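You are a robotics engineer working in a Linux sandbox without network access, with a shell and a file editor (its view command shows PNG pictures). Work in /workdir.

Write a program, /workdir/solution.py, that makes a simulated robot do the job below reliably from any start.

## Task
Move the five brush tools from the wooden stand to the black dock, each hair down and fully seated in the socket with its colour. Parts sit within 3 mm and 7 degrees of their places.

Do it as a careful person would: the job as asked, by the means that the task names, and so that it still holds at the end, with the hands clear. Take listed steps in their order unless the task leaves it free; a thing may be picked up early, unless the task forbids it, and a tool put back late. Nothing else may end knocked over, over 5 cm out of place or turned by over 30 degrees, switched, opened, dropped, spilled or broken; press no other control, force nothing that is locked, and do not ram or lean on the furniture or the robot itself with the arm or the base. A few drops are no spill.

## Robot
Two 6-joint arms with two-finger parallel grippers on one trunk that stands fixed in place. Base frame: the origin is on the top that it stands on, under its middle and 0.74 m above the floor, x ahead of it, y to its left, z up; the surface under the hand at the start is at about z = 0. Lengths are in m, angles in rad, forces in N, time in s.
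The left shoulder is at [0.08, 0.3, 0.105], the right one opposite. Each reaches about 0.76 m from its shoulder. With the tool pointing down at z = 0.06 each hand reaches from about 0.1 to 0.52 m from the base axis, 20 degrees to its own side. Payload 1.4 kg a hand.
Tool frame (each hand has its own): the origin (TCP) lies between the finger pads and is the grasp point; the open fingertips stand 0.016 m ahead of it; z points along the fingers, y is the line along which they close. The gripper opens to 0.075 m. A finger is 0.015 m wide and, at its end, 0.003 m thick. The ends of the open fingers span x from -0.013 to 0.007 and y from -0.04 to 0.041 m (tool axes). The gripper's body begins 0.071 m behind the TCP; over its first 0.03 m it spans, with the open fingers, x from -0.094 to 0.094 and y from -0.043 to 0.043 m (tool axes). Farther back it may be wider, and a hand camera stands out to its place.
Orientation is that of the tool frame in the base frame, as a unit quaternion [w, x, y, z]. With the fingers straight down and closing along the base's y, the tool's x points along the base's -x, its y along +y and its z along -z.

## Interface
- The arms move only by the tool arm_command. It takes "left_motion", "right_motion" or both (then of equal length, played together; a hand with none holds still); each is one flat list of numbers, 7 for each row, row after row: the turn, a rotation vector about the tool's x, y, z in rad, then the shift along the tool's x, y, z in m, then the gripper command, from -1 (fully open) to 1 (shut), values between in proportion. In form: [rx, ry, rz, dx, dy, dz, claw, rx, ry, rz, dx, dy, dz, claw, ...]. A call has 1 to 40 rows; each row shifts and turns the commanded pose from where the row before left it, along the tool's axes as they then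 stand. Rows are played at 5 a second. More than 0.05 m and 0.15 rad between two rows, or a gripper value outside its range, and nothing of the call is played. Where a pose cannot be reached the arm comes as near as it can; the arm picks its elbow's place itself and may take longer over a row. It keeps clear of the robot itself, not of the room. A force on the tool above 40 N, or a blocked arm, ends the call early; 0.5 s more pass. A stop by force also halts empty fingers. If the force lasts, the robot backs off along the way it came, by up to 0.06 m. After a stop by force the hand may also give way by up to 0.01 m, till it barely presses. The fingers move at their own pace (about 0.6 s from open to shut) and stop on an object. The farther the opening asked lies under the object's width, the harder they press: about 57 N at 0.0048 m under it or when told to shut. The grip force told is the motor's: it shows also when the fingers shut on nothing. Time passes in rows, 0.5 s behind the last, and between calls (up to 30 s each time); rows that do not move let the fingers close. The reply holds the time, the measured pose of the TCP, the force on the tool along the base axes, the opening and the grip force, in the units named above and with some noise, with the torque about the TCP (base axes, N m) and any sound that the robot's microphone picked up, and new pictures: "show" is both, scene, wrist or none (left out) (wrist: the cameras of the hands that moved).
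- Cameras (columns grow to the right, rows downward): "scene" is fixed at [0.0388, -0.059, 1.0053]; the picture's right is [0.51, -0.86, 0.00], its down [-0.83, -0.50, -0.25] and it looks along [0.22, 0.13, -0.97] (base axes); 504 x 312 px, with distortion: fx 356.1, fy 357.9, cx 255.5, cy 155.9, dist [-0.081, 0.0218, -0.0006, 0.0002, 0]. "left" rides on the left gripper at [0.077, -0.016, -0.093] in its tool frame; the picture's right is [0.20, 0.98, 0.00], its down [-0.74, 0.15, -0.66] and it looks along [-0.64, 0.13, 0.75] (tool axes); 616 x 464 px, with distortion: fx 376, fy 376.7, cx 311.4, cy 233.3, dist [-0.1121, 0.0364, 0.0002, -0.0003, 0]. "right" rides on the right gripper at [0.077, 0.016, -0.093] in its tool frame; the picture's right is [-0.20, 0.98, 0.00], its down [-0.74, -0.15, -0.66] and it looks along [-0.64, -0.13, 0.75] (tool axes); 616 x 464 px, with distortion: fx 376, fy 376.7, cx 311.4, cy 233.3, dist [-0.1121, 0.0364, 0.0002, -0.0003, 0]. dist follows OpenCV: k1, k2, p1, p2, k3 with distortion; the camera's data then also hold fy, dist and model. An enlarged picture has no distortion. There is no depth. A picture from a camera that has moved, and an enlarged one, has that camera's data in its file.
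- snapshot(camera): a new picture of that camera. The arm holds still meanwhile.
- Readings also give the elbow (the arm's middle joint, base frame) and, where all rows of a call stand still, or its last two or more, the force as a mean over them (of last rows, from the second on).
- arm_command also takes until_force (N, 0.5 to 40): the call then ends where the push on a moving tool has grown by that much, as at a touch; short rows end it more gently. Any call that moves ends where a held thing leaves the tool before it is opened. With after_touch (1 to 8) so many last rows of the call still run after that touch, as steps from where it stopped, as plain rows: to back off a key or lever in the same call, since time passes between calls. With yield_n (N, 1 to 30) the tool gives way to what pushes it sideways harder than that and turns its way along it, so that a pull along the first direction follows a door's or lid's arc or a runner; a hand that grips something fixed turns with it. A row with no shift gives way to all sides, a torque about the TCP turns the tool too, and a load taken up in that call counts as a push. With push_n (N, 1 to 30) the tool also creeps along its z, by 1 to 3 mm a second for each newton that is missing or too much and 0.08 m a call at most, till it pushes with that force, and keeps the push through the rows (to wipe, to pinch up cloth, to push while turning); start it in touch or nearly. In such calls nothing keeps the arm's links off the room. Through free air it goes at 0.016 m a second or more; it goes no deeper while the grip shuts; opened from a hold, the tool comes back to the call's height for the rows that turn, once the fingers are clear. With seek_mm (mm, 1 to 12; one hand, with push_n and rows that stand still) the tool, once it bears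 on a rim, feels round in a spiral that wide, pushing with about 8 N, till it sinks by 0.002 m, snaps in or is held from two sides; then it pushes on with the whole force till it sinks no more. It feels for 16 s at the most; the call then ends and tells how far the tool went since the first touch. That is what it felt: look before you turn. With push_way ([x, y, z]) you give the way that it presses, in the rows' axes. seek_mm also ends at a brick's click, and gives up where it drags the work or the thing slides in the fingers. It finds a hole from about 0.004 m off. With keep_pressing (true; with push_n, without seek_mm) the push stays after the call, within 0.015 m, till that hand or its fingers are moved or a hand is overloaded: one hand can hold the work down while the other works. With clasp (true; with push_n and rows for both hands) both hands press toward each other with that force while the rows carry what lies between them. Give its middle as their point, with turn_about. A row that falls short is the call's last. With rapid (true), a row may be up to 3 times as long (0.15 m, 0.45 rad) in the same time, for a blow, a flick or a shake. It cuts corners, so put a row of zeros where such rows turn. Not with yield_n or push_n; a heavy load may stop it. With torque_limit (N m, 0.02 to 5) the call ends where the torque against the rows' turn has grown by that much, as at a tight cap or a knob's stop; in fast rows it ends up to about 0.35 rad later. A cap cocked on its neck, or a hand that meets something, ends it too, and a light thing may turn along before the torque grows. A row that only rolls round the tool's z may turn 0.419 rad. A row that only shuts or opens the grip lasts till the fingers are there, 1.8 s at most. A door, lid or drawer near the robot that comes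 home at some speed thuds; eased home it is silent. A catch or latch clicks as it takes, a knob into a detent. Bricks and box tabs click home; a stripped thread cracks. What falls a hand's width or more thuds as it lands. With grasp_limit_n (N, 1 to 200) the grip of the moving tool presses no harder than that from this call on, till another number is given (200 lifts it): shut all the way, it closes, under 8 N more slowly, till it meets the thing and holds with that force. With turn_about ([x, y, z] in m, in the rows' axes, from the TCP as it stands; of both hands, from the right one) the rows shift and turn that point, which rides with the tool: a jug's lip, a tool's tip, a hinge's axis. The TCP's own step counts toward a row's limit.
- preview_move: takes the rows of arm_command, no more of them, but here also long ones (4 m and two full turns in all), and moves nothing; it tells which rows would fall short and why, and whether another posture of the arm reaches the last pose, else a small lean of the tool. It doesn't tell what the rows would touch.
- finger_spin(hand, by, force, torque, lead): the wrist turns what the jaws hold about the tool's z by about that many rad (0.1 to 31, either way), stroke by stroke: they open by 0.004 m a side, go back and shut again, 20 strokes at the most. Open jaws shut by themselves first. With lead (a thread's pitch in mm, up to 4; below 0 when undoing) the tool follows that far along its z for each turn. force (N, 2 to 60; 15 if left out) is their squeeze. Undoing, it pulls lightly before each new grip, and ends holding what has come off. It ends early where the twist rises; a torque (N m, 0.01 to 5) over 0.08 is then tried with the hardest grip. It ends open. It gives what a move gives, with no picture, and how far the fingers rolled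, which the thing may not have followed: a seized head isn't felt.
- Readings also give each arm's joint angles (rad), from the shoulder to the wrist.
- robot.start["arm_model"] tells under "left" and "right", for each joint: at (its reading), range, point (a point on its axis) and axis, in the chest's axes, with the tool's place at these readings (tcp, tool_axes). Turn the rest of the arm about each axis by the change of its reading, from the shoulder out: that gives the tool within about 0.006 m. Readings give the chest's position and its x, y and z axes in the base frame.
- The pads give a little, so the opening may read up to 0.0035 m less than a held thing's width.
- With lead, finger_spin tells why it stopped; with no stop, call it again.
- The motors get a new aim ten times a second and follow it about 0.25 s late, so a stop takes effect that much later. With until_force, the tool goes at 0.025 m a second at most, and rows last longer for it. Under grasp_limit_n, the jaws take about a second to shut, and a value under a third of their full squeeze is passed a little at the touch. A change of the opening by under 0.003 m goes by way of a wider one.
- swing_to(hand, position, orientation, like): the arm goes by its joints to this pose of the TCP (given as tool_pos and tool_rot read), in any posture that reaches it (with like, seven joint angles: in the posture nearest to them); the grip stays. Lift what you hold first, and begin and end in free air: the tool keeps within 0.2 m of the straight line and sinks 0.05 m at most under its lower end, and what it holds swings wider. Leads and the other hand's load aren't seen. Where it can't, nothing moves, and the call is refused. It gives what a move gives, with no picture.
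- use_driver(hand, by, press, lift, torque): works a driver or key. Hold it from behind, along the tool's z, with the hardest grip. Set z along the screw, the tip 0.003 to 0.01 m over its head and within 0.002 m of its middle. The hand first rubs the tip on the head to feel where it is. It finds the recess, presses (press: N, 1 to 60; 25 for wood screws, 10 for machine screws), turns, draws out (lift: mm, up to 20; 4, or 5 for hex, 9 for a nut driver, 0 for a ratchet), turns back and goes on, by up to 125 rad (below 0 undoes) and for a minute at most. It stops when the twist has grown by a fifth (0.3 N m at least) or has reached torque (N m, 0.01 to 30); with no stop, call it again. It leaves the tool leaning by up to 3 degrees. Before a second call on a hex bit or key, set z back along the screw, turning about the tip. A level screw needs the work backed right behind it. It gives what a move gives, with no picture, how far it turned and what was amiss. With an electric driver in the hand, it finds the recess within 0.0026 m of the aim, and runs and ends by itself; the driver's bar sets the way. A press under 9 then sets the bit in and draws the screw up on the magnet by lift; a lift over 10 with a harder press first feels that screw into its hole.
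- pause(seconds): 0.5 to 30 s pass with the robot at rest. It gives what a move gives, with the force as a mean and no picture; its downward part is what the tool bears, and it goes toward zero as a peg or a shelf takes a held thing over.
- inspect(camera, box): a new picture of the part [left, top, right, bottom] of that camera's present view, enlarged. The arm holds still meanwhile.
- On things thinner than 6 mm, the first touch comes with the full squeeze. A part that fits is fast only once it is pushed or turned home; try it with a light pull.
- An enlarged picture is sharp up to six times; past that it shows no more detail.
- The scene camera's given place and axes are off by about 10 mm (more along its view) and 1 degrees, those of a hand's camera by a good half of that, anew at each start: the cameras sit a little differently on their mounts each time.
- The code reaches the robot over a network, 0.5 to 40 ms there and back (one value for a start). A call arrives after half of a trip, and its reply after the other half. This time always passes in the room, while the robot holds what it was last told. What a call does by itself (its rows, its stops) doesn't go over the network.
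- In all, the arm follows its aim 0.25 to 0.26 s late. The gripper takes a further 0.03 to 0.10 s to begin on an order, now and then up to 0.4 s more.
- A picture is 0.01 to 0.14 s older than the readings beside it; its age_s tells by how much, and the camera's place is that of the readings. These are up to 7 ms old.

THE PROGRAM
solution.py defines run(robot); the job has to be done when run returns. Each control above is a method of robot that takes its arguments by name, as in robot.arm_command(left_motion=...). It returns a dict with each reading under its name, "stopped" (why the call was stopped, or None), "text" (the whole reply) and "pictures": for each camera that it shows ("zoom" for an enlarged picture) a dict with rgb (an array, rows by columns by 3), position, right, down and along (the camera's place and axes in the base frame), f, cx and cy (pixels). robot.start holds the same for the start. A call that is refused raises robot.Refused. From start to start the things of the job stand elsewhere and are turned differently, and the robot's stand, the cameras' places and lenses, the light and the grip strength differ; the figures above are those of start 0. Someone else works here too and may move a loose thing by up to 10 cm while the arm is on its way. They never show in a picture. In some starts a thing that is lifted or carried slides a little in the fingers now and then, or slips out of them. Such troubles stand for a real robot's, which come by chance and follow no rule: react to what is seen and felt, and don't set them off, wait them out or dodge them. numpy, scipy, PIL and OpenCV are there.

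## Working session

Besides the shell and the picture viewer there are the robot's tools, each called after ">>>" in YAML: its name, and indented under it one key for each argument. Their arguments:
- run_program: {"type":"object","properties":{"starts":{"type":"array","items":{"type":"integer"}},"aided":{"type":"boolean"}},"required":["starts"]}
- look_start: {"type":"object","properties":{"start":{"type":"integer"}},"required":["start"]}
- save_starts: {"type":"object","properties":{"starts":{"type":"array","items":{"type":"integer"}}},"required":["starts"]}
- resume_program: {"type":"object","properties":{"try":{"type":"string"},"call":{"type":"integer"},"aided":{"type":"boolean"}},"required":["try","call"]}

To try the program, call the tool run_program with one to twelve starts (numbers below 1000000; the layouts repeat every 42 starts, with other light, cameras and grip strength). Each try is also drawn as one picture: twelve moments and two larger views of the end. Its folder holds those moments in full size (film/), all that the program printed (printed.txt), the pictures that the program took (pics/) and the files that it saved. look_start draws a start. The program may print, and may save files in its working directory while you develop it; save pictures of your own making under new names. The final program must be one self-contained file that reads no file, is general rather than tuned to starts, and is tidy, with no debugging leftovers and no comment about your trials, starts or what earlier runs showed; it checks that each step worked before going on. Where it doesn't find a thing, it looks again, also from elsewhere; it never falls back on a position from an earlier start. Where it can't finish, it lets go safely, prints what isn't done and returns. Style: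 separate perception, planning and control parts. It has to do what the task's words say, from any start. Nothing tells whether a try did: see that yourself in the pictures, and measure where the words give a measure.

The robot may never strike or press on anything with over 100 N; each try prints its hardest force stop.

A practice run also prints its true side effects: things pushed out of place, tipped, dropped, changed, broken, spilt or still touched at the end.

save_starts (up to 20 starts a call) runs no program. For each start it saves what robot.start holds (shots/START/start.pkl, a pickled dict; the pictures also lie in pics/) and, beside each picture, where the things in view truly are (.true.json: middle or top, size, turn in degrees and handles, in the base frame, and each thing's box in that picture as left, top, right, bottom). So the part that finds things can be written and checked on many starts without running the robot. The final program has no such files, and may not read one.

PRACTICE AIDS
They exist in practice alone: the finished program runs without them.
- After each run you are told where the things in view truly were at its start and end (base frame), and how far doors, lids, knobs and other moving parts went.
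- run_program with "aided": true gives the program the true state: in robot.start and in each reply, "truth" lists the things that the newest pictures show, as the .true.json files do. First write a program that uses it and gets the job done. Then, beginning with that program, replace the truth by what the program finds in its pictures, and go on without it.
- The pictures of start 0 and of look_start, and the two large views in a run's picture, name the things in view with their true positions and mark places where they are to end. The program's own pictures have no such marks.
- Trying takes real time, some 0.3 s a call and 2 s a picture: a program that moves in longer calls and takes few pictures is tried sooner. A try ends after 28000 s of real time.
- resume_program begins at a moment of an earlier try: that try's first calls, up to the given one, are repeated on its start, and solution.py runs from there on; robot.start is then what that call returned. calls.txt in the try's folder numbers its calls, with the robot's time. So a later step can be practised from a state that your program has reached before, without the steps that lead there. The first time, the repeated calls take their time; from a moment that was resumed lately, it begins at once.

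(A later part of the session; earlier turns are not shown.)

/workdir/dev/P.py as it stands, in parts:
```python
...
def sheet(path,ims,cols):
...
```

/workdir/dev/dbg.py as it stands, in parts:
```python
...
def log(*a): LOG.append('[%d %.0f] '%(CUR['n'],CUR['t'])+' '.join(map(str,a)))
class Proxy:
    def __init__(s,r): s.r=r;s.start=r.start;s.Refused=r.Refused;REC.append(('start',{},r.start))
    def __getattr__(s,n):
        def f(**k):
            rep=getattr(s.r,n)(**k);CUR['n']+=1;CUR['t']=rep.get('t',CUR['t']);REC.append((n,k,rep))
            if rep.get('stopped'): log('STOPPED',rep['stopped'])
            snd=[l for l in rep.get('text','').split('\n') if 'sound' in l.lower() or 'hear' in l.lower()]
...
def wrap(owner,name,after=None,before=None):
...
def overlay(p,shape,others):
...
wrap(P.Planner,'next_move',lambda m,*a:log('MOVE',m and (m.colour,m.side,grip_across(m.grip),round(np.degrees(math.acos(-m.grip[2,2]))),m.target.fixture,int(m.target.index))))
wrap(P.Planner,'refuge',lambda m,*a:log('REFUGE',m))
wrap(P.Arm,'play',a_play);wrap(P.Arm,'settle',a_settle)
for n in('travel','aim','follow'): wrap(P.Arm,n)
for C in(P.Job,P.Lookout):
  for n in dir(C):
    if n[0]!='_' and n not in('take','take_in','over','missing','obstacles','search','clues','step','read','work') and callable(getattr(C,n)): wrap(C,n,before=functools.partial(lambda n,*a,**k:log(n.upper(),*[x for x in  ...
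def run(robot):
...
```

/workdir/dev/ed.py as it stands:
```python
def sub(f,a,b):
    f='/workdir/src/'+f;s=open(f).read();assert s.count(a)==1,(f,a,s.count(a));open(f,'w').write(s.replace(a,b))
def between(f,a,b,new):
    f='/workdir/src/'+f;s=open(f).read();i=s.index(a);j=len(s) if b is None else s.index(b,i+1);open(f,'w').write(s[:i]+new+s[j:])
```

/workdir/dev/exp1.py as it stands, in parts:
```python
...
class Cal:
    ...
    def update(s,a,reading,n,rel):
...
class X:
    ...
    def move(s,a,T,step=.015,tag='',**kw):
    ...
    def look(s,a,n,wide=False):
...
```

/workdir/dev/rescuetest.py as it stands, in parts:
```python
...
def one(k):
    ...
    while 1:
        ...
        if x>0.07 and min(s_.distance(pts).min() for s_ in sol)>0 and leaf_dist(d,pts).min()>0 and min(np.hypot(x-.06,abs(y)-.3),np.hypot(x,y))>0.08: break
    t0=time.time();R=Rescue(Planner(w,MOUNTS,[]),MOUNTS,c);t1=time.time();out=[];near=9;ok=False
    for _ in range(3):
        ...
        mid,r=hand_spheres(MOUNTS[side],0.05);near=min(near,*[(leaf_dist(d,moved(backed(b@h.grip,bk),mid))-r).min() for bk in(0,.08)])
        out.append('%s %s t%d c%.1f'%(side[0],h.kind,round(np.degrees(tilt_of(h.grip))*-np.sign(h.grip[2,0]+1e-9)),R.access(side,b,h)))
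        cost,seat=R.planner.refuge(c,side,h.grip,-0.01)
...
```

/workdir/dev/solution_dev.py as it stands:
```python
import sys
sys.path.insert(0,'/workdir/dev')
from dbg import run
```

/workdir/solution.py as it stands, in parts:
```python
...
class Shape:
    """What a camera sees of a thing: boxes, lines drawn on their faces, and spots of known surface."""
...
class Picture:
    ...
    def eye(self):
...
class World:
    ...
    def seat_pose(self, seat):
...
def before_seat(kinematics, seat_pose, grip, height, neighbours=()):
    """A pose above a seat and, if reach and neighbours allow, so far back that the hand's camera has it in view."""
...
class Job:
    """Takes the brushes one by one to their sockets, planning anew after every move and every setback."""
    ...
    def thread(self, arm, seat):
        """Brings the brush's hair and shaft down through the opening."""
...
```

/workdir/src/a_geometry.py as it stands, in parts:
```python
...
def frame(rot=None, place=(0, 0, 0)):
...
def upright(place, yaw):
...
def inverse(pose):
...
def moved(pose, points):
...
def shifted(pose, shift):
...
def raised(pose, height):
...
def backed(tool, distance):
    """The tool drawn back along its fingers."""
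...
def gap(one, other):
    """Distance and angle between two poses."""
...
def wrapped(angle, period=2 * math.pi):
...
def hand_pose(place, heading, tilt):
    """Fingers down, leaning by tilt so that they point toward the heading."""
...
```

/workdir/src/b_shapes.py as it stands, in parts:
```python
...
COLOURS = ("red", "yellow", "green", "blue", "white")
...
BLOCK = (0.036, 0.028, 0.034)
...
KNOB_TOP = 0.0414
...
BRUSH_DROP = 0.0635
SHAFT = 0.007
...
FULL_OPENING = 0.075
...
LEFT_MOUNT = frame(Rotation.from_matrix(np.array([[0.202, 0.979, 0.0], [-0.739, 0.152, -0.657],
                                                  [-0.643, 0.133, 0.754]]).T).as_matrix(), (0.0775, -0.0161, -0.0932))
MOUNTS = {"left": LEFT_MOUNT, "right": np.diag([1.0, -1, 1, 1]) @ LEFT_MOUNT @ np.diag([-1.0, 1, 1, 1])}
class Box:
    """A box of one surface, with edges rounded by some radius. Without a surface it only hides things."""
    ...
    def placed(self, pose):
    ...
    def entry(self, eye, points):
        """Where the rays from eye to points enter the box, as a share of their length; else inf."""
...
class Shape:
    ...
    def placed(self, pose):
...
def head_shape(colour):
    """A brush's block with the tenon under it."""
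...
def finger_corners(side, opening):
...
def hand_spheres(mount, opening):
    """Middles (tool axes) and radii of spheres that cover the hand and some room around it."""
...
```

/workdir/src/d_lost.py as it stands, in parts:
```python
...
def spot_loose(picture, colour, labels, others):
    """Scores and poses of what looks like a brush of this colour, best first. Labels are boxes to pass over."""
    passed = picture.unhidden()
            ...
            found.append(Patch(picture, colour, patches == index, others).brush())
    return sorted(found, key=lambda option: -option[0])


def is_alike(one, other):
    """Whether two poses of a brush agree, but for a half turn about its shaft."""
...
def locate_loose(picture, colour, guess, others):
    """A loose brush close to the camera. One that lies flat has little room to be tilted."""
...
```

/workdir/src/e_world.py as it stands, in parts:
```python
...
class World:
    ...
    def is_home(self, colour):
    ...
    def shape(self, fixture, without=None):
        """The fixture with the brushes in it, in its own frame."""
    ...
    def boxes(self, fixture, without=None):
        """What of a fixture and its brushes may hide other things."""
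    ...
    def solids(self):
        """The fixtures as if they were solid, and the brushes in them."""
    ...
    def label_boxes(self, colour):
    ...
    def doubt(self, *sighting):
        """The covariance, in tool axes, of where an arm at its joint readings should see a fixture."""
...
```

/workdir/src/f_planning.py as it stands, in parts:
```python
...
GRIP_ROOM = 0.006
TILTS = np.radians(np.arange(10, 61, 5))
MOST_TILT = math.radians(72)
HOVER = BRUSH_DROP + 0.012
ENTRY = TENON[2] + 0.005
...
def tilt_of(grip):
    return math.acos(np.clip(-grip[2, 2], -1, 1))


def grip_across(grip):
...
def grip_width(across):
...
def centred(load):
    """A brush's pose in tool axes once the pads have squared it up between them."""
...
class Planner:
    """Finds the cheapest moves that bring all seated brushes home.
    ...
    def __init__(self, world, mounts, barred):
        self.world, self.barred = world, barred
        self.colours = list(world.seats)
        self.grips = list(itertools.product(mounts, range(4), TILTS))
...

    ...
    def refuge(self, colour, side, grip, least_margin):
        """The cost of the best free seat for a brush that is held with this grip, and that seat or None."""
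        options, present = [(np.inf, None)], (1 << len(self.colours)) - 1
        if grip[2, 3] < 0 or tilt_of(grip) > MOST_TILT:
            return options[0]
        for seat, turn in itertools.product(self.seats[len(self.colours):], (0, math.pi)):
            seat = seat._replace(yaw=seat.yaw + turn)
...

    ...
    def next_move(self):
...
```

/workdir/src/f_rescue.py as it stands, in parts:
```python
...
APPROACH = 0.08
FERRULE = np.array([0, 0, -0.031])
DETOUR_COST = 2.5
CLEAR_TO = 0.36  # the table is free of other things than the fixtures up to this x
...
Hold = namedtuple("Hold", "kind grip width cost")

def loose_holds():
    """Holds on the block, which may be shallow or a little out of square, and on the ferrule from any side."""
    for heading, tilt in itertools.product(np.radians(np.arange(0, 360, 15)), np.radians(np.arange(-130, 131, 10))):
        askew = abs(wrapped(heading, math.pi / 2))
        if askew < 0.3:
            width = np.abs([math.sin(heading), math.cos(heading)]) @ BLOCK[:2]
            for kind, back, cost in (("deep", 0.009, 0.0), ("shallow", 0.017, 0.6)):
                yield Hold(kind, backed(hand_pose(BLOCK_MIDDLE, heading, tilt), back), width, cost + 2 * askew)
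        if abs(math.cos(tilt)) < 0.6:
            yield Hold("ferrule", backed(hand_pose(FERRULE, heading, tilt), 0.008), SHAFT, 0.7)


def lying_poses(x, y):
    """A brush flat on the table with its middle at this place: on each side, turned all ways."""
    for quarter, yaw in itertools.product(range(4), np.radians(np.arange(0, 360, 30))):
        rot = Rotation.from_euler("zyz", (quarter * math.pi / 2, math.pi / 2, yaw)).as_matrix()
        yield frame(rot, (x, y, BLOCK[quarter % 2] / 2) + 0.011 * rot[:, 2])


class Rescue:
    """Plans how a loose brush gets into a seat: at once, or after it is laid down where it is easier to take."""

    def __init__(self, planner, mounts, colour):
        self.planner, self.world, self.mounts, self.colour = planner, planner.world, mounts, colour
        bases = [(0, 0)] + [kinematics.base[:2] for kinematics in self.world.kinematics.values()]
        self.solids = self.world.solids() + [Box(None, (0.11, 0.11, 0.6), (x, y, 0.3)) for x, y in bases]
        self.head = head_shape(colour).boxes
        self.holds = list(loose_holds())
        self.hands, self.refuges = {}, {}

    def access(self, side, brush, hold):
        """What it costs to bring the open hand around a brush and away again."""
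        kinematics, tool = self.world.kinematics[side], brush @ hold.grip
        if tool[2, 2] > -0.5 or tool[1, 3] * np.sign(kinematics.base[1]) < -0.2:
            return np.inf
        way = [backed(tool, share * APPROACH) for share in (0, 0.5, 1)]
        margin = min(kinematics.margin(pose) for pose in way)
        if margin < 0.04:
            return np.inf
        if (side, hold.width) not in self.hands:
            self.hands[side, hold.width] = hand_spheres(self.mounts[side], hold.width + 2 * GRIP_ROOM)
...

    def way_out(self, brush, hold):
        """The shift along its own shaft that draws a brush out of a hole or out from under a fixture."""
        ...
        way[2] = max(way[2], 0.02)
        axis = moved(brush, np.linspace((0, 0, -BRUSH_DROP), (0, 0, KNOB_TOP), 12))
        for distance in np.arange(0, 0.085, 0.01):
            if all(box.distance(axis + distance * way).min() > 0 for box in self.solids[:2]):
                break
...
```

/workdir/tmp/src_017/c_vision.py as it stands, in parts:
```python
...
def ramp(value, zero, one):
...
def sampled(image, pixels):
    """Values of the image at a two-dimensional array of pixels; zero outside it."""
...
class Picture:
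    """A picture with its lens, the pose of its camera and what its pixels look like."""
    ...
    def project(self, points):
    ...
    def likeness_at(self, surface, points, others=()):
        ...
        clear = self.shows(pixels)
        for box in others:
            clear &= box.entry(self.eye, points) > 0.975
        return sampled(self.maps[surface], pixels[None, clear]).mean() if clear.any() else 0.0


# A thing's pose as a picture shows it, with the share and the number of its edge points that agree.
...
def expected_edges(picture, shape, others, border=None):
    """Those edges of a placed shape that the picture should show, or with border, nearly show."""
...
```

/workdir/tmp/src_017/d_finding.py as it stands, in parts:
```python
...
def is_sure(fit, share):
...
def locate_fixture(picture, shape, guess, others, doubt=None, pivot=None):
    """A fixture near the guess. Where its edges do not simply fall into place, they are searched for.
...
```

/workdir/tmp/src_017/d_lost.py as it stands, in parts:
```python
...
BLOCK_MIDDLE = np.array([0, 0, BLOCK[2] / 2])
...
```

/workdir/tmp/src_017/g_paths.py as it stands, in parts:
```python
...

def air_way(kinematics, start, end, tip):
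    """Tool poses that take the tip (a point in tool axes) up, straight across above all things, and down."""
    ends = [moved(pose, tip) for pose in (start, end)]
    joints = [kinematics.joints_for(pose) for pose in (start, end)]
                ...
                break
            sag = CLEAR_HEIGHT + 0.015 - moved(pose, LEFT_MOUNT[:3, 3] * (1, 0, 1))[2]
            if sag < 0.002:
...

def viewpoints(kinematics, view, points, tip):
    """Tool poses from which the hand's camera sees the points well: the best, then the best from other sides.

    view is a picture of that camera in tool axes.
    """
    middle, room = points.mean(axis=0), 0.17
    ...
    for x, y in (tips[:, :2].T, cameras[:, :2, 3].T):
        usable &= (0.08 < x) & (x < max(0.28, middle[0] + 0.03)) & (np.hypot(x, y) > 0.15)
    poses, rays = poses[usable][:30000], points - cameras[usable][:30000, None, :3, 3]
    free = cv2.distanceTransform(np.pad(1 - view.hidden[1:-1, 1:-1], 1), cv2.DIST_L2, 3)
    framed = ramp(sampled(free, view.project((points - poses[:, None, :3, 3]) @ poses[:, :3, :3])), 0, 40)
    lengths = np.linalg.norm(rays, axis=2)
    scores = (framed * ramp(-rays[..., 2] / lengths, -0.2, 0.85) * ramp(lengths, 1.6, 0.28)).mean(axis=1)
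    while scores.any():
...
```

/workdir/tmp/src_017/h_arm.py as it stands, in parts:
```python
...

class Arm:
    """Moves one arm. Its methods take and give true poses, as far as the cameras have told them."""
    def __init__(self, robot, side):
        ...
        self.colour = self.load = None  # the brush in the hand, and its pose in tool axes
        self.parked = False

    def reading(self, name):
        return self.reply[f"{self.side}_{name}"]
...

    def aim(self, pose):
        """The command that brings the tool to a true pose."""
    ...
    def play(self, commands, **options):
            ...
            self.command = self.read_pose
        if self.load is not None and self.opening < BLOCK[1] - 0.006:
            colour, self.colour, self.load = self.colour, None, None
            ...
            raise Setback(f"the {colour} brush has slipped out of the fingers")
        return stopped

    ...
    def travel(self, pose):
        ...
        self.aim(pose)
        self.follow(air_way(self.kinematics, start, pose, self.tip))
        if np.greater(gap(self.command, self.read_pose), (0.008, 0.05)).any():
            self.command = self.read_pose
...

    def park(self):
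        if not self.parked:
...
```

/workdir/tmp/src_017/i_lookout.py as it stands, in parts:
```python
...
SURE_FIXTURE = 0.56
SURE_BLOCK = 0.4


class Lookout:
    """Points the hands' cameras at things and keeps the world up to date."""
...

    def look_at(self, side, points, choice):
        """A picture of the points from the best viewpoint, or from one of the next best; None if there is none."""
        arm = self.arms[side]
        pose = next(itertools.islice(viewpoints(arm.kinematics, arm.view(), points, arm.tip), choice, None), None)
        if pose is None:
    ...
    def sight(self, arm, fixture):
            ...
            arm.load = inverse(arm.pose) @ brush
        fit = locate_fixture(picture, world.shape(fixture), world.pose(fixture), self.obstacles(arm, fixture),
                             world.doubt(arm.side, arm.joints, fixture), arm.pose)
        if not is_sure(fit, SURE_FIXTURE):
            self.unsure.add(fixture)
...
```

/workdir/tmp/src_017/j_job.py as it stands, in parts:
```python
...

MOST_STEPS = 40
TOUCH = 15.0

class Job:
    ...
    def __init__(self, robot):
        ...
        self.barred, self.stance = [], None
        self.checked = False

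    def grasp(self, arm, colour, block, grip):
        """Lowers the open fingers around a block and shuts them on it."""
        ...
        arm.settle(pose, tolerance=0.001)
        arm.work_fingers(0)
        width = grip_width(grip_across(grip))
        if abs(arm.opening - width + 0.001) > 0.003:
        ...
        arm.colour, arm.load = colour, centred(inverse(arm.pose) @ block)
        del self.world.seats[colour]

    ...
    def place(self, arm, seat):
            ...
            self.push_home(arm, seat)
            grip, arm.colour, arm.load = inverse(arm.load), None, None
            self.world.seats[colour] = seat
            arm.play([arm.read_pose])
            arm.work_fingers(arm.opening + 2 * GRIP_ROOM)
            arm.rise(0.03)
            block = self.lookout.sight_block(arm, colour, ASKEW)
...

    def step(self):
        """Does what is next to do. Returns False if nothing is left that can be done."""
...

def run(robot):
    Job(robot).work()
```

```bash
cd /workdir/dev; python - <<'EOF'
from ed import *
sub('f_planning.py','''    return math.acos(np.clip(-grip[2, 2], -1, 1))
''','''    """How far a grip leans; above zero the hand's camera goes down toward the hair."""
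    return math.atan2(-grip[2, 0], -grip[2, 2])


def can_seat(grip):
    """Whether a grip is on the block and lets the hand's camera see the whole brush."""
    return grip[2, 3] > 0 and -0.2 < tilt_of(grip) < 1.25
''')
sub('f_planning.py','MOST_TILT = math.radians(72)\n','')
sub('f_planning.py','''        if grip[2, 3] < 0 or tilt_of(grip) > MOST_TILT:
            return options[0]
        for seat, turn in itertools.product(self.seats[len(self.colours):], (0, math.pi)):''','''        for seat, turn in itertools.product(self.seats[len(self.colours):], (0, math.pi)) if can_seat(grip) else ():''')
sub('f_planning.py','''        self.world, self.barred = world, barred
''','''        self.world, self.mounts, self.barred = world, mounts, barred
''')
between('f_rescue.py','def loose_holds','    def way_out','''def loose_holds():
    """Holds on the block, which may be shallow or a little out of square, and on the ferrule from any side."""
    for heading, tilt in itertools.product(np.radians(np.arange(0, 360, 15)), np.radians(np.arange(-130, 131, 10))):
        askew = abs(wrapped(heading, math.pi / 2))
        if askew < 0.3:
            width = np.abs([math.sin(heading), math.cos(heading)]) @ BLOCK[:2]
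            for kind, back, cost in (("deep", 0.009, 0.0), ("shallow", 0.017, 0.6)):
                yield Hold(kind, backed(hand_pose(BLOCK_MIDDLE, heading, tilt), back), width, cost + 2 * askew)
        if abs(math.cos(tilt)) < 0.6:
            grip = backed(hand_pose(FERRULE, heading, tilt), 0.008)
            finger = moved(grip, np.linspace(*finger_corners(1, SHAFT)[:2], 12))
            if all(box.distance(finger).min() > 0.005 for box in head_shape("any").boxes):
                yield Hold("ferrule", grip, SHAFT, 0.7)


def lying_poses(x, y, slope):
    """A brush with its middle over this place of the table, on each of its sides and turned all ways."""
    for quarter, yaw in itertools.product(range(4), np.radians(np.arange(0, 360, 30))):
        rot = Rotation.from_euler("zyz", (quarter * math.pi / 2, math.pi / 2 - slope, yaw)).as_matrix()
        height = max(BLOCK[quarter % 2] / 2, SHAFT / 2 + BRUSH_DROP * math.sin(slope))
        yield upright((x, y, height), 0) @ frame(rot, (BRUSH_DROP - KNOB_TOP) / 2 * rot[:, 2] * (1, 1, 0))


class Rescue:
    """Plans how a loose brush gets into a seat: at once, or after it is laid down where it is easier to take."""

    def __init__(self, planner, colour):
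        self.planner, self.world, self.colour = planner, planner.world, colour
        bases = [(0, 0)] + [kinematics.base[:2] for kinematics in self.world.kinematics.values()]
        self.solids = self.world.solids() + [Box(None, (0.11, 0.11, 0.6), (x, y, 0.3)) for x, y in bases]
        self.holds = list(itertools.product(planner.mounts, loose_holds()))
        self.seating = [(side, hold) for side, hold in self.holds if hold.cost < 0.01 and can_seat(hold.grip)]
        self.hands, self.refuges = {}, {}

    def access(self, side, brush, hold):
        """What it costs to bring the open hand around a brush and away again."""
        kinematics, tool = self.world.kinematics[side], brush @ hold.grip
        if tool[2, 2] > -0.5 or tool[1, 3] * np.sign(kinematics.base[1]) < -0.2:
            return np.inf
        way = [backed(tool, share * APPROACH) for share in (0, 0.5, 1)]
        margin = min(kinematics.margin(pose) for pose in way)
        if margin < 0.04:
            return np.inf
        if (side, hold.width) not in self.hands:
            self.hands[side, hold.width] = hand_spheres(self.planner.mounts[side], hold.width + 2 * GRIP_ROOM)
        middles, radii = self.hands[side, hold.width]
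        middles = np.array([moved(pose, middles) for pose in way])
        room = min((box.distance(middles) - radii).min() for box in self.solids)
        if room < -0.005 or (middles[..., 2] < radii + 0.002).any():
            return np.inf
        beyond = (middles[..., 0] + radii - 0.35 * middles[..., 2]).max() - max(CLEAR_TO, brush[0, 3])
        cost = 2.0 * max(0.0, 0.16 - margin) + 2.0 * ramp(room, 0.012, -0.005) ** 2 + 30 * max(0.0, beyond)
        return cost + hold.cost + (1 + tool[2, 2]) + self.planner.barred.count((self.colour, side, hold.kind))

    def direct(self, brush):
        """Cost, side and hold of the best way to take a brush and seat it with that same hold."""
        options = [(np.inf, None, None)]
        for index, (side, hold) in enumerate(self.seating):
            cost = self.access(side, brush, hold)
            if cost < np.inf:
                if index not in self.refuges:
                    self.refuges[index] = self.planner.refuge(self.colour, side, hold.grip, 0.06)[0]
                options.append((cost + self.refuges[index], side, hold))
        return min(options, key=lambda option: option[0])

    def take(self, brush):
        """The side and the hold to take a loose brush with; both are None if no hand can get at it."""
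        options = [(DETOUR_COST + self.access(side, brush, hold), side, hold) for side, hold in self.holds]
        return min([self.direct(brush), *options], key=lambda option: option[0])[1:]

    def clearing(self, side, hold):
        """The pose in which to lay a held brush on the open table so that it is best taken again, or None."""
        places = [(x, y) for x in (0.15, 0.2, 0.25, 0.3) for y in np.linspace(-0.35, 0.35, 15)
                  if min(box.distance((x, y, 0.02)) for box in self.solids) > 0.07]
        for slope in (0.0, 0.4, 0.8):
            costs = [(self.access(side, brush, hold), brush) for x, y in places for brush in lying_poses(x, y, slope)]
            options = [(cost + min(10.0, self.direct(brush)[0]), brush) for cost, brush in costs if cost < np.inf]
            if options:
                return min(options, key=lambda option: option[0])[1]
        return None

''')
# paths
sub('g_paths.py','''def air_way(kinematics, start, end, tip):
    """Tool poses that take the tip (a point in tool axes) up, straight across above all things, and down."""
''','''def air_way(kinematics, start, end, tip, middles, radii):
    """Tool poses that take the tip up, straight across and down, with the spheres passing over all things.

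    The tip and the spheres' middles are points in tool axes.
    """
''')
sub('g_paths.py','''CLEAR_HEIGHT + 0.015 - moved(pose, LEFT_MOUNT[:3, 3] * (1, 0, 1))[2]''','''CLEAR_HEIGHT - 0.008 - (moved(pose, middles)[:, 2] - radii).min()''')
sub('g_paths.py','''def viewpoints(kinematics, view, points, tip):''','''def viewpoints(kinematics, view, points, tip, others):''')
sub('g_paths.py','''    view is a picture of that camera in tool axes.
''','''    view is a picture of that camera in tool axes; others are boxes that may hide the points.
''')
sub('g_paths.py','(x < max(0.28, middle[0] + 0.03))','(x < np.clip(middle[0] + 0.03, 0.28, CLEAR_TO))')
sub('g_paths.py','''    poses, rays = poses[usable][:30000], points - cameras[usable][:30000, None, :3, 3]
''','''    poses, eyes = poses[usable][:30000], cameras[usable][:30000, None, :3, 3]
''')
sub('g_paths.py','''    lengths = np.linalg.norm(rays, axis=2)
''','''    for box in others:
        framed *= box.entry(eyes, points) > 1
    rays = points - eyes
    lengths = np.linalg.norm(rays, axis=2)
''')
open('/workdir/src/g_paths.py','a').write('''

def looks_around(place, half):
    """The points of a square around a place, once with each choice of viewpoint."""
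    steps = np.linspace(-half, half, 4)
    points = np.array([(place[0] + x, place[1] + y, place[2]) for x in steps for y in steps])
    return [(points, choice) for choice in range(3)]


def looks_over_table(place):
    """Looks that cover the table, beginning at a place and going outward."""
    middles = sorted(itertools.product((0.17, 0.42), (-0.36, -0.12, 0.12, 0.36), (0.02,)),
                     key=lambda middle: math.dist(middle, place))
    wide = [look for middle in middles for look in looks_around(middle, 0.11)]
    return looks_around((*place[:2], 0.02), 0.06) + sorted(wide, key=lambda look: look[1])
''')
# loose finder
sub('d_lost.py','"""Scores and poses of what looks like a brush','"""The poses of what looks like a brush')
sub('d_lost.py','''    return sorted(found, key=lambda option: -option[0])''','''    return [pose for score, pose in sorted(found, key=lambda option: -option[0]) if score > 0.9]''')
# arm
sub('h_arm.py','''class Arm:''','''class Slip(Setback):
    """A brush has left the fingers at some place."""

    def __init__(self, colour, place):
        super().__init__(f"the {colour} brush has slipped out of the fingers")
        self.colour, self.place = colour, place


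class Arm:''')
sub('h_arm.py','''        self.parked = False

''','''        self.span = 0.0  # the opening with which it was taken
        self.parked = False

''')
between('h_arm.py','        if self.load is not None and self.opening < BLOCK[1]','        return stopped','''        if self.load is not None and self.opening < 0.75 * self.span:
            slip = Slip(self.colour, self.pose[:3, 3])
            self.let_go(self.span)
            raise slip
''')
sub('h_arm.py','''        self.follow(air_way(self.kinematics, start, pose, self.tip))
''','''        self.follow(air_way(self.kinematics, start, pose, self.tip, *self.spheres()))
''')
sub('h_arm.py','''    def aim(self, pose):''','''    def spheres(self):
        """Middles (tool axes) and radii of spheres that cover the hand and the head of its brush."""
        middles, radii = hand_spheres(self.mount, max(self.opening, FULL_OPENING * (1 - self.claw) / 2))
        if self.load is None:
            return middles, radii
        return np.vstack([middles, moved(self.load, BLOCK_MIDDLE)]), np.append(radii, 0.03)

    def aim(self, pose):''')
sub('h_arm.py','''    def park(self):''','''    def take_hold(self, colour, brush, width):
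        """Shuts the fingers on a brush that is so wide between them."""
        self.work_fingers(0)
        if abs(self.opening - width + 0.001) > 0.003:
            self.work_fingers(max(width, self.opening) + 2 * GRIP_ROOM)
            raise Setback(f"the {colour} brush is not in the fingers")
        load = inverse(self.pose) @ brush
        self.colour, self.load, self.span = colour, centred(load) if width > SHAFT else load, self.opening

    def let_go(self, opening):
        """Stops pressing on whatever the hand touches and opens the fingers."""
        self.colour = self.load = None
        self.play([self.read_pose])
        self.work_fingers(opening)

    def park(self):''')
# lookout
sub('i_lookout.py','''    def look_at(self, side, points, choice):''','''    def look_at(self, side, points, choice, others=()):''')
sub('i_lookout.py','''arm.view(), points, arm.tip), choice, None), None)''','''arm.view(), points, arm.tip, others), choice, None), None)''')
sub('i_lookout.py','''        fit = locate_fixture(picture, world.shape(fixture), world.pose(fixture), self.obstacles(arm, fixture),
                             world.doubt(arm.side, arm.joints, fixture), arm.pose)
''','''        shape, guess, others = world.shape(fixture), world.pose(fixture), self.obstacles(arm, fixture)
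        if len(expected_edges(picture, shape.placed(guess), others).points) < LEAST_EDGES:
            return picture
        fit = locate_fixture(picture, shape, guess, others, world.doubt(arm.side, arm.joints, fixture), arm.pose)
''')
sub('i_lookout.py','''SURE_BLOCK = 0.4
''','''SURE_BLOCK = 0.4
LEAST_EDGES = 40
MOST_LOOKS = 45
''')
open('/workdir/src/i_lookout.py','a').write('''
    def find_loose(self, colour):
        """The pose of a brush that lies about, once views from two sides agree on it; else None."""
        world, seen = self.world, []
        others = world.boxes("stand") + world.boxes("dock")
        looks = looks_over_table(world.last_seen.get(colour, world.pose("stand")[:3, 3]))
        for _ in itertools.takewhile(lambda _: looks, range(MOST_LOOKS)):
            points, choice = looks.pop(0)
            picture = self.look_at("left" if points[:, 1].mean() > 0 else "right", points, choice, others)
            for pose in () if picture is None else spot_loose(picture, colour, world.label_boxes(colour), others):
                if any(is_alike(pose, other) and math.dist(picture.eye, eye) > 0.07 for other, eye in seen):
                    world.last_seen[colour] = pose[:3, 3]
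                    return pose
                if all(gap(pose, other)[0] > 0.04 for other, _ in seen):
                    looks[:0] = looks_around(pose[:3, 3], 0.04)
                seen.append((pose, picture.eye))
        return None

    def sight_loose(self, arm, colour, guess):
        """The pose of a loose brush that the hand is close to."""
        fit = locate_loose(arm.picture(), colour, guess, self.world.boxes("stand") + self.world.boxes("dock"))
        if not is_sure(fit, SURE_BLOCK):
            raise Setback(f"the {colour} brush does not lie where it seemed to")
        return fit.pose
''')
# job
sub('j_job.py','''MOST_STEPS = 40
''','''MOST_STEPS = 60
MOST_SETBACKS = 10  # in a row
MOST_EFFORTS = 10  # to recover one brush
''')
sub('j_job.py','''        self.checked = False

''','''        self.efforts = dict.fromkeys(COLOURS, 0)
        self.checked = False

    def planner(self):
        return Planner(self.world, {side: arm.mount for side, arm in self.arms.items()}, self.barred)

''')
between('j_job.py','        arm.work_fingers(0)\n','        del self.world.seats','''        arm.take_hold(colour, block, grip_width(grip_across(grip)))
''')
sub('j_job.py','''            grip, arm.colour, arm.load = inverse(arm.load), None, None
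            self.world.seats[colour] = seat
            arm.play([arm.read_pose])
            arm.work_fingers(arm.opening + 2 * GRIP_ROOM)
''','''            grip, self.world.seats[colour] = inverse(arm.load), seat
            arm.let_go(arm.opening + 2 * GRIP_ROOM)
''')
between('j_job.py','    def step(self):','def run(','''    def gather(self, arm, colour, brush, hold, way_out):
        """Picks up a brush that lies about."""
        self.stance = colour, arm.side, hold.kind
        arm.set_opening(hold.width + 2 * GRIP_ROOM)
        arm.travel(backed(brush @ hold.grip, APPROACH))
        for distance in (0.035, 0.0):
            brush = self.lookout.sight_loose(arm, colour, brush)
            pose = backed(brush @ hold.grip, distance)
            arm.follow(straight(arm.pose, pose), until_force=TOUCH)
            arm.settle(pose, tolerance=0.0015)
        arm.take_hold(colour, brush, SHAFT if hold.kind == "ferrule" else grip_width(grip_across(hold.grip)))
        arm.follow(straight(arm.pose, shifted(arm.pose, way_out)), until_force=TOUCH)
        arm.rise(HOVER)

    def recover(self, colour, planner):
        """Searches for a brush that is in no seat and picks it up, if a hand can get at it."""
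        brush, rescue = self.lookout.find_loose(colour), Rescue(planner, colour)
        side, hold = (None, None) if brush is None else rescue.take(brush)
        self.efforts[colour] += 1 if hold else MOST_EFFORTS / 2
        if hold:
            self.checked = False
            self.gather(self.lookout.take(side), colour, brush, hold, rescue.way_out(brush, hold))

    def lay_down(self, arm, planner):
        """Lays the brush in the hand on a clear part of the table."""
        brush = Rescue(planner, arm.colour).clearing(arm.side, Hold("as held", inverse(arm.load), arm.opening, 0.0))
        if brush is None:
            raise Setback(f"there is no room for the {arm.colour} brush")
        pose = raised(brush @ inverse(arm.load), 0.025)
        arm.travel(pose)
        arm.settle(pose, tolerance=0.002)
        arm.play(straight(arm.command, raised(arm.command, -0.028), 0.005), until_force=TOUCH)
        self.world.last_seen[arm.colour] = brush[:3, 3]
        arm.let_go(arm.opening + 3 * GRIP_ROOM)
        arm.rise(0.06)

    def set_down(self, arm, planner):
        """Puts the brush in the hand into the best seat that its grip allows, else on the table."""
        seat = planner.refuge(arm.colour, arm.side, inverse(arm.load), -0.01)[1]
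        if seat is None:
            self.lay_down(arm, planner)
        else:
            self.place(arm, seat)

    def step(self):
        """Does what is next to do. Returns False if nothing is left that can be done."""
        for fixture in sorted(self.lookout.unsure, reverse=True):
            self.lookout.survey(fixture)
        planner = self.planner()
        holding = [side for side, arm in self.arms.items() if arm.load is not None]
        lost = [colour for colour in self.lookout.missing() if self.efforts[colour] < MOST_EFFORTS]
        fallen = [colour for colour in lost if colour in self.world.last_seen and self.efforts[colour] < MOST_EFFORTS / 2]
        if holding:
            self.set_down(self.lookout.take(holding[0]), planner)
        elif fallen:
            self.recover(fallen[0], planner)
        elif move := planner.next_move():
            self.checked, arm = False, self.lookout.take(move.side)
            self.pick(arm, move.colour, move.grip)
            self.place(arm, move.target)
        elif not self.checked:
            self.checked = True
            self.lookout.unsure.update(("dock", "stand") if self.lookout.missing() else ("dock",))
        elif lost:
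            self.recover(lost[0], planner)
        else:
            return False
        return True

    def take_back(self, setback):
        """Notes a setback and takes the hands up and out of whatever they are at."""
        print(f"Trying again: {setback}")
        self.barred.append(self.stance)
        if isinstance(setback, Slip):
            self.world.last_seen[setback.colour] = setback.place
            self.lookout.unsure.update(("dock", "stand"))
        for arm in self.arms.values():
            with contextlib.suppress(Setback):
                arm.rise(0.06 if arm.load is None else HOVER)

    def finish(self):
        """Empties the hands, takes them clear and tells how far the job got."""
        for side, arm in self.arms.items():
            with contextlib.suppress(Setback):
                if arm.load is not None:
                    self.lay_down(self.lookout.take(side), self.planner())
        for arm in self.arms.values():
            with contextlib.suppress(Setback):
                arm.park()
        left = [colour for colour in COLOURS if not self.world.is_home(colour)]
        print(f"Not in the dock: {', '.join(left)}" if left else "All five brushes are seated in their sockets.")

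    def work(self):
        setbacks = 0
        for _ in range(MOST_STEPS):
            try:
                if setbacks == MOST_SETBACKS or not self.step():
                    break
                setbacks = 0
            except Setback as setback:
                setbacks += 1
                self.take_back(setback)
        self.finish()


''')
EOF
python - <<'EOF'
s=open('rescuetest.py').read()
s=s.replace('Rescue(Planner(w,MOUNTS,[]),MOUNTS,c)','Rescue(Planner(w,MOUNTS,[]),c)').replace("round(np.degrees(tilt_of(h.grip))*-np.sign(h.grip[2,0]+1e-9))","round(np.degrees(tilt_of(h.grip)))")
open('rescuetest.py','w').write(s)
EOF
export OMP_NUM_THREADS=1 OPENBLAS_NUM_THREADS=1; time python rescuetest.py 0 200 > ../tmp/rt.txt; head -14 ../tmp/rt.txt; grep -v True ../tmp/rt.txt; awk '{for(i=1;i<=NF;i++) if($i=="leaf" && $(i+1)<0.005) print}' ../tmp/rt.txt; (python plantest.py 0 21 & python plantest.py 21 42; wait) > ../tmp/pt.txt; grep -c OK ../tmp/pt.txt; grep -E "FAIL|5[05]|60" ../tmp/pt.txt | cut -c1-100
```

```text
0 True (0.38,-0.17) gap 0.069 r ferrule t-90 c0.7 lay(0.29,-0.36) r deep t50 c0.2 >stand 1.2 leaf 0.074 1+0s
1 True (0.38,0.03) gap 0.034 r deep t70 c2.5 >dock 1.0 leaf -0.014 2+0s
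2 True (0.24,0.08) gap 0.007 l deep t70 c0.2 >stand 1.6 leaf 0.256 1+0s
3 True (0.21,-0.23) gap 0.049 r deep t60 c0.3 >dock 0.7 leaf 0.257 1+0s
4 True (0.35,-0.33) gap 0.051 r deep t110 c0.7 lay(0.24,-0.36) r deep t50 c0.3 >dock 0.5 leaf 0.157 1+0s
5 True (0.22,-0.18) gap 0.038 r deep t100 c0.0 lay(0.14,-0.15) r deep t50 c0.3 >stand 1.2 leaf 0.150 1+0s
6 True (0.14,-0.07) gap 0.110 r deep t-120 c0.1 lay(0.14,-0.15) r deep t50 c0.2 >dock 0.5 leaf 0.245 1+0s
7 True (0.18,-0.13) gap 0.072 r deep t-90 c0.0 lay(0.20,-0.21) r deep t50 c0.2 >dock 0.5 leaf 0.169 1+0s
8 True (0.24,-0.44) gap 0.100 r deep t-90 c0.0 lay(0.20,-0.21) r deep t50 c0.2 >dock 0.5 leaf 0.201 2+0s
9 True (0.56,0.09) gap 0.130 l deep t-60 c0.6 lay(0.19,-0.15) r deep t50 c0.2 >dock 0.5 leaf 0.045 1+0s
10 True (0.20,-0.19) gap 0.051 r deep t-100 c0.5 lay(0.20,-0.21) r deep t50 c0.2 >dock 0.5 leaf 0.241 1+0s
11 True (0.45,-0.07) gap 0.110 l deep t-60 c0.8 lay(0.29,0.36) l deep t50 c0.2 >stand 1.2 leaf 0.007 1+0s
12 True (0.21,-0.27) gap 0.051 r deep t100 c0.0 lay(0.20,0.11) l deep t50 c0.2 >dock 0.5 leaf 0.227 1+0s
13 True (0.29,0.17) gap 0.016 l deep t-100 c0.0 lay(0.24,0.31) l deep t50 c0.2 >stand 1.2 leaf 0.140 2+0s
36 False (0.40,-0.03) gap 0.079 r deep t-80 c1.0 NOCLEAR leaf -0.001 2+0s
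37 False (0.35,0.11) gap 0.006 l deep t90 c2.4 lay(0.15,-0.01) l deep t90 c0.0 lay(0.15,-0.01) l deep t90 c0.0 lay(0.15,-0.01) leaf 0.068 1+0s
53 False (0.18,-0.24) gap 0.030 NONE leaf 9.000 1+0s
78 False (0.36,-0.11) gap 0.025 r deep t100 c1.4 NOCLEAR leaf 0.050 2+0s
170 False (0.59,0.21) gap 0.072 NONE leaf 9.000 1+0s
195 200
1 True (0.38,0.03) gap 0.034 r deep t70 c2.5 >dock 1.0 leaf -0.014 2+0s
19 True (0.50,0.09) gap 0.173 l deep t-60 c0.1 lay(0.29,0.36) l deep t60 c0.1 >dock 0.7 leaf 0.002 1+0s
36 False (0.40,-0.03) gap 0.079 r deep t-80 c1.0 NOCLEAR leaf -0.001 2+0s
93 True (0.47,0.07) gap 0.028 r shallow t-90 c2.9 lay(0.20,-0.11) r deep t50 c0.2 >dock 0.5 leaf -0.024 1+0s
117 True (0.54,-0.12) gap 0.164 r deep t50 c0.9 >stand 1.2 leaf -0.001 2+0s
127 True (0.40,-0.27) gap 0.040 r deep t100 c2.0 lay(0.14,-0.15) r deep t50 c0.3 >stand 1.2 leaf -0.007 1+0s
160 True (0.45,0.04) gap 0.055 r deep t70 c1.5 >stand 1.6 leaf 0.002 1+0s
173 True (0.39,0.18) gap 0.055 l deep t-90 c1.5 lay(0.29,0.36) l deep t50 c0.2 >stand 1.2 leaf -0.024 1+0s
42
36 OK 5 yR20| rL20| gR20| wR20- bR20- leaf 0.160 10s
20 OK 6 yL40| rL30| gR35- wR55- bL20-@turn bR25- leaf 0.084 9s
real	2m38.859s
user	5m13.666s
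sys	0m0.145s
```

```bash
cd /workdir/dev; python - <<'EOF'
from ed import *
between('f_rescue.py','    def clearing(','    def way_out','''    def is_clear(self, brush):
        return all(box.distance(moved(brush, SPINE)).min() > 0.04 for box in self.solids)

    def clearing(self, side, hold):
        """The pose in which to lay a held brush on the open table so that it is best taken again, or None."""
        places = list(itertools.product(np.linspace(0.1, 0.3, 6), np.linspace(-0.42, 0.42, 22)))
        for slope in (0.0, 0.4, 0.8):
            lying = [shifted(brush, (x, y, 0)) for brush in lying_poses(slope) for x, y in places]
            costs = [(self.access(side, brush, hold), brush) for brush in lying]
            options = [(cost + min(10.0, self.direct(brush)[0]), brush) for cost, brush in costs
                       if cost < np.inf and self.is_clear(brush)]
            if options:
                return min(options, key=lambda option: option[0])[1]
        return None

''')
between('f_rescue.py','def lying_poses','class Rescue','''def lying_poses(slope):
    """A brush that rests on the table with its middle over the origin, on each of its sides and turned all ways."""
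    for quarter, yaw in itertools.product(range(4), np.radians(np.arange(0, 360, 30))):
        rot = Rotation.from_euler("zyz", (quarter * math.pi / 2, math.pi / 2 - slope, yaw)).as_matrix()
        x, y, _ = -rot @ SPINE.mean(axis=0)
        yield frame(rot, (x, y, max(BLOCK[quarter % 2] / 2, SHAFT / 2 + BRUSH_DROP * math.sin(slope))))


''')
sub('f_rescue.py','DETOUR_COST =','SPINE = np.linspace((0, 0, -BRUSH_DROP), (0, 0, KNOB_TOP), 12)\nDETOUR_COST =')
sub('f_rescue.py','''        axis = moved(brush, np.linspace((0, 0, -BRUSH_DROP), (0, 0, KNOB_TOP), 12))
''','')
sub('f_rescue.py','box.distance(axis + distance * way)','box.distance(moved(brush, SPINE) + distance * way)')
EOF
export OMP_NUM_THREADS=1 OPENBLAS_NUM_THREADS=1; for k in 36 37 78 0; do python rescuetest.py $k $((k+1)) | head -1; done
python - <<'EOF'
from P import *
ims=[]
for i in (0,3,9,20,36,37):
    s=pickle.load(open(f'/workdir/shots/{i}/start.pkl','rb'));p=Picture(s['pictures']['scene'])
    xs,ys=np.arange(0.8,-0.2,-0.004),np.arange(0.7,-0.8,-0.004)
    g=np.stack(np.meshgrid(xs,ys,0.0,indexing='ij'),-1)[:,:,0];im=(sampled(p.rgb,p.project(g))[:,:,::-1]*255).astype(np.uint8).copy()
    cv2.rectangle(im,(int((0.7-0.47)/.004),int((0.8-0.35)/.004)),(int((0.7+0.47)/.004),int((0.8-0.05)/.004)),(255,0,255),1);ims.append(im)
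sheet('/workdir/tmp/v.png',ims,3)
EOF
```

```text
36 True (0.40,-0.03) gap 0.079 r deep t-80 c1.0 lay(0.29,-0.43) r deep t50 c0.2 >dock 0.5 leaf -0.001 2+1s
37 True (0.35,0.11) gap 0.006 l deep t90 c2.4 lay(0.11,0.09) r deep t70 c0.1 >dock 0.9 leaf 0.068 1+1s
78 True (0.36,-0.11) gap 0.025 r deep t100 c1.4 lay(0.09,-0.14) r deep t60 c0.2 >dock 0.7 leaf 0.050 2+1s
0 True (0.38,-0.17) gap 0.069 r ferrule t-90 c0.7 lay(0.09,-0.11) r deep t50 c0.2 >stand 1.2 leaf 0.074 1+1s
```

View /workdir/tmp/v.png

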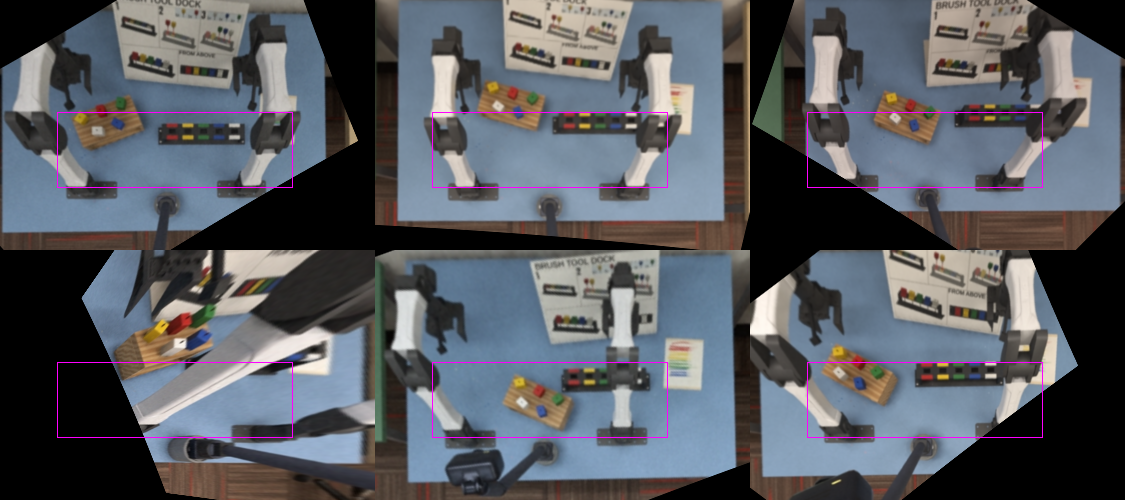

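```bash
cd /workdir/dev; python - <<'EOF'
from ed import *
sub('f_rescue.py','np.linspace(-0.42, 0.42, 22)','np.linspace(-0.4, 0.36, 20)')
sub('f_rescue.py','''        self.solids = self.world.solids() + [Box(None, (0.11, 0.11, 0.6), (x, y, 0.3)) for x, y in bases]
''','''        self.solids = self.world.solids() + [Box(None, (0.11, 0.11, 1.2), (x, y, 0)) for x, y in bases]
        self.solids += [Box(None, (0.075, 0.205, 0.03), (x, y, 0)) for x, y in bases[1:]]
''')
s=open('dbg.py').read()
s=s.replace("'search','clues','step','read','work')","'search','clues','step','read','work','planner')")
s=s.replace("wrap(P.Planner,'refuge',lambda m,*a:log('REFUGE',m))","""wrap(P.Planner,'refuge',lambda m,*a:a[-1]<0 and log('REFUGE',m))
def pz(b): return b is not None and (np.round(b[:3,3],3).tolist(),'axis',np.round(b[:3,2],2).tolist(),'xz %.2f'%b[2,0])
def tr_of(c): return [(x['centre'],x['tilt'],x['yaw']) for x in REC[-1][2].get('truth',[]) if x['name'].startswith(c)]
def a_spot(r,p,c,*a): log('  spot',[pz(b) for b in r],tr_of(c));p._im=None;overlay(p,sum((head_shape(c).placed(b) for b in r),Shape()),a[-1])
wrap(P,'spot_loose',a_spot);wrap(P,'locate_loose',lambda r,p,c,*a:log('  loose',np.round(moved(r.pose,(0,0,-.011)),4).tolist(),tr_of(c)))
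wrap(P.Rescue,'take',lambda r,R,b:log('TAKE',r[0],r[1] and (r[1].kind,round(np.degrees(tilt_of(r[1].grip))),'w %.3f cost %.2f'%(r[1].width,R.access(r[0],b,r[1])))))
wrap(P.Rescue,'clearing',lambda r,*a:log('CLEARING',pz(r)));wrap(P.Rescue,'way_out',lambda r,*a:log('  way out',np.round(r,3).tolist()))""")
s=s.replace("for n in('travel','aim','follow')","for n in('travel','aim','follow','take_hold')")
open('dbg.py','w').write(s)
EOF
cat > exp_rescue.py <<'EOF'
"""Practice only: the full job, with each brush let go once somewhere along its first carry."""
import dbg,P
from P import *
DONE=set();thread=P.Job.thread;COUNT=3
def dropping(job,arm,seat):
    w=job.world
    if arm.colour not in DONE and len(DONE)<COUNT:
        DONE.add(arm.colour);rng=np.random.default_rng(int(abs(w.state[24])*1e6))
        if len(DONE)>1 or rng.random()<0.7:
            end=before_seat(arm.kinematics,w.seat_pose(seat),inverse(arm.load),HOVER+0.004,w.boxes(seat.fixture))
            start,arm.correction=arm.pose,np.eye(4);way=air_way(arm.kinematics,start,end,arm.tip,*arm.spheres())
            arm.follow(way[:rng.integers(1,len(way)+1)]);dbg.log('PRACTICE DROP',arm.colour);arm.work_fingers(0.05);arm.work_fingers(0)
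    thread(job,arm,seat)
P.Job.thread=dropping
run=dbg.run
EOF
cat > solution_rescue.py <<'EOF'
import sys
sys.path.insert(0,'/workdir/dev')
from exp_rescue import run
EOF
cp solution_dev.py ../solution.py; grep -n "^115\|^116\|^117" ../runs/017_start137/calls.txt
```

```text
115:115 202.8 s arm_command
116:116 207.1 s arm_command
117:117 208.4 s arm_command
```

>>> resume_program:
  try: "017_start137"
  call: 115
  aided: true

```text
start 137: the program ran to its end; ended at 203 s after 0 calls; force stops 0; side effects: white tool is still touched; picture: runs/018_start137/film.png
truly, at the start (base frame, m): yellow brush tool middle [0.273, 0.201, 0.071], turned -45.0 degrees; blue brush tool middle [0.23, 0.079, 0.071], turned -130.0 degrees; red brush tool middle [0.286, 0.128, 0.071], turned 0.0 degrees; white brush tool middle [0.216, 0.153, 0.071], turned -100.0 degrees; green brush tool middle [0.3, 0.054, 0.071], turned -20.0 degrees; leaflet middle [0.584, -0.23, 0.133], turned -89.0 degrees; drying stand middle [0.255, 0.122, 0.041], turned -80.0 degrees
truly, at the end (base frame, m): yellow brush tool middle [0.275, -0.182, 0.071], turned -91.0 degrees; blue brush tool middle [0.275, -0.298, 0.071], turned 90.0 degrees; red brush tool middle [0.275, -0.124, 0.071], turned -91.0 degrees; white brush tool middle [0.218, 0.154, 0.145], turned -100.0 degrees; green brush tool middle [0.275, -0.24, 0.071], turned -90.0 degrees; drying stand middle [0.255, 0.122, 0.041], turned -80.0 degrees
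), self.mount, self.opening)
                        ~~~~~~~~~~~~~~~~~~~~~~~~~~~~^^^^^^^^^^^
KeyError: 'left'

real 0 s setbacks 1
```

```bash
cd /workdir/dev; python - <<'EOF'
s=open('dbg.py').read()
s=s.replace("    def __init__(s,r): s.r=r;s.start=r.start;s.Refused=r.Refused;REC.append(('start',{},r.start))","""    def __init__(s,r):
        s.r=r;s.start=dict(r.start);s.Refused=r.Refused;s.start['pictures']=dict(s.start.get('pictures',{}))
        for a in('left','right'):
            if a not in s.start['pictures']: s.start['pictures'][a]=r.snapshot(camera=a)['pictures'][a]
        REC.append(('start',{},s.start))""")
open('dbg.py','w').write(s)
EOF
```

```text
(no output)
```

>>> resume_program:
  try: "017_start137"
  call: 117
  aided: true

```text
start 137: the program ran to its end; ended at 942 s after 183 calls; force stops 0; side effects: none; picture: runs/019_start137/film.png
truly, at the start (base frame, m): yellow brush tool middle [0.273, 0.201, 0.071], turned -45.0 degrees; blue brush tool middle [0.23, 0.079, 0.071], turned -130.0 degrees; red brush tool middle [0.286, 0.128, 0.071], turned 0.0 degrees; white brush tool middle [0.216, 0.153, 0.071], turned -100.0 degrees; green brush tool middle [0.3, 0.054, 0.071], turned -20.0 degrees; leaflet middle [0.584, -0.23, 0.133], turned -89.0 degrees; drying stand middle [0.255, 0.122, 0.041], turned -80.0 degrees
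truly, at the end (base frame, m): yellow brush tool middle [0.275, -0.182, 0.071], turned -91.0 degrees; blue brush tool middle [0.275, -0.298, 0.071], turned 90.0 degrees; red brush tool middle [0.275, -0.124, 0.071], turned -91.0 degrees; white brush tool middle [0.275, -0.372, 0.091], turned 98.0 degrees; green brush tool middle [0.275, -0.24, 0.071], turned -90.0 degrees; drying stand middle [0.255, 0.122, 0.041], turned -80.0 degrees
Trying again: the stand is not to be found
Trying again: the stand is not to be found
Trying again: the stand is not to be found
Trying again: the stand is not to be found
Trying again: the stand is not to be found
Trying again: the stand is not to be found
Trying again: the stand is not to be found
Trying again: the stand is not to be found
Trying again: the stand is not to be found
Trying again: the stand is not to be found
Not in the dock: red, yellow, green, blue, white
real 380 s setbacks 10
```

```bash
cd /workdir; cp dev/solution_rescue.py solution.py
```

```text
(no output)
```

>>> run_program:
  starts: [11,3]
  aided: true

```text
start 11: the program ran to its end; ended at 261 s after 105 calls; force stops 0; side effects: blue tool is still touched; picture: runs/020_start11/film.png
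truly, at the start (base frame, m): yellow brush tool middle [0.273, 0.201, 0.071], turned -45.0 degrees; blue brush tool middle [0.23, 0.079, 0.071], turned -130.0 degrees; red brush tool middle [0.286, 0.128, 0.071], turned 0.0 degrees; white brush tool middle [0.216, 0.153, 0.071], turned -100.0 degrees; green brush tool middle [0.3, 0.054, 0.071], turned -20.0 degrees; leaflet middle [0.584, -0.23, 0.133], turned -89.0 degrees; drying stand middle [0.255, 0.122, 0.041], turned -80.0 degrees
truly, at the end (base frame, m): yellow brush tool middle [0.273, 0.201, 0.071], turned -44.0 degrees; blue brush tool middle [0.143, -0.095, 0.16], turned -68.0 degrees; red brush tool middle [0.288, 0.128, 0.071], turned 1.0 degrees; white brush tool middle [0.219, 0.152, 0.071], turned -99.0 degrees; green brush tool middle [0.303, 0.055, 0.071], turned -18.0 degrees; drying stand middle [0.257, 0.121, 0.041], turned -79.0 degrees
Trying again: the blue brush has slipped out of the fingers
Trying again: stopped in row 3 (left hand): the force on the tool changed by as much as was asked (hand on the robot's body); the commanded pose now lies on the row's line, as far along as the tool got
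Trying again: stopped in row 2 (left hand): the force on the tool changed by as much as was asked; the commanded pose now lies on the row's line, as far along as the tool got
                             ~~~~~~^~~~~
TypeError: unsupported operand type(s) for -: 'float' and 'NoneType'

real 215 s setbacks 4

start 3: the program ran to its end; ended at 480 s after 229 calls; force stops 0; side effects: none; picture: runs/020_start3/film.png
truly, at the start (base frame, m): yellow brush tool middle [0.438, 0.208, 0.071], turned -70.0 degrees; blue brush tool middle [0.347, 0.116, 0.071], turned -155.0 degrees; red brush tool middle [0.418, 0.135, 0.071], turned -25.0 degrees; white brush tool middle [0.366, 0.188, 0.071], turned -125.0 degrees; green brush tool middle [0.399, 0.063, 0.071], turned -45.0 degrees; drying stand middle [0.387, 0.144, 0.041], turned -105.0 degrees; leaflet middle [0.623, -0.047, 0.133], turned -97.0 degrees
truly, at the end (base frame, m): yellow brush tool middle [0.325, -0.132, 0.071], turned -89.0 degrees; blue brush tool middle [0.325, -0.248, 0.071], turned 90.0 degrees; red brush tool middle [0.325, -0.074, 0.071], turned -90.0 degrees; white brush tool middle [0.325, -0.306, 0.071], turned -90.0 degrees; green brush tool middle [0.325, -0.19, 0.071], turned -90.0 degrees; drying stand middle [0.387, 0.144, 0.041], turned -105.0 degrees
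Trying again: the green brush has slipped out of the fingers
Trying again: the blue brush has slipped out of the fingers
All five brushes are seated in their sockets.
real 389 s setbacks 2
```

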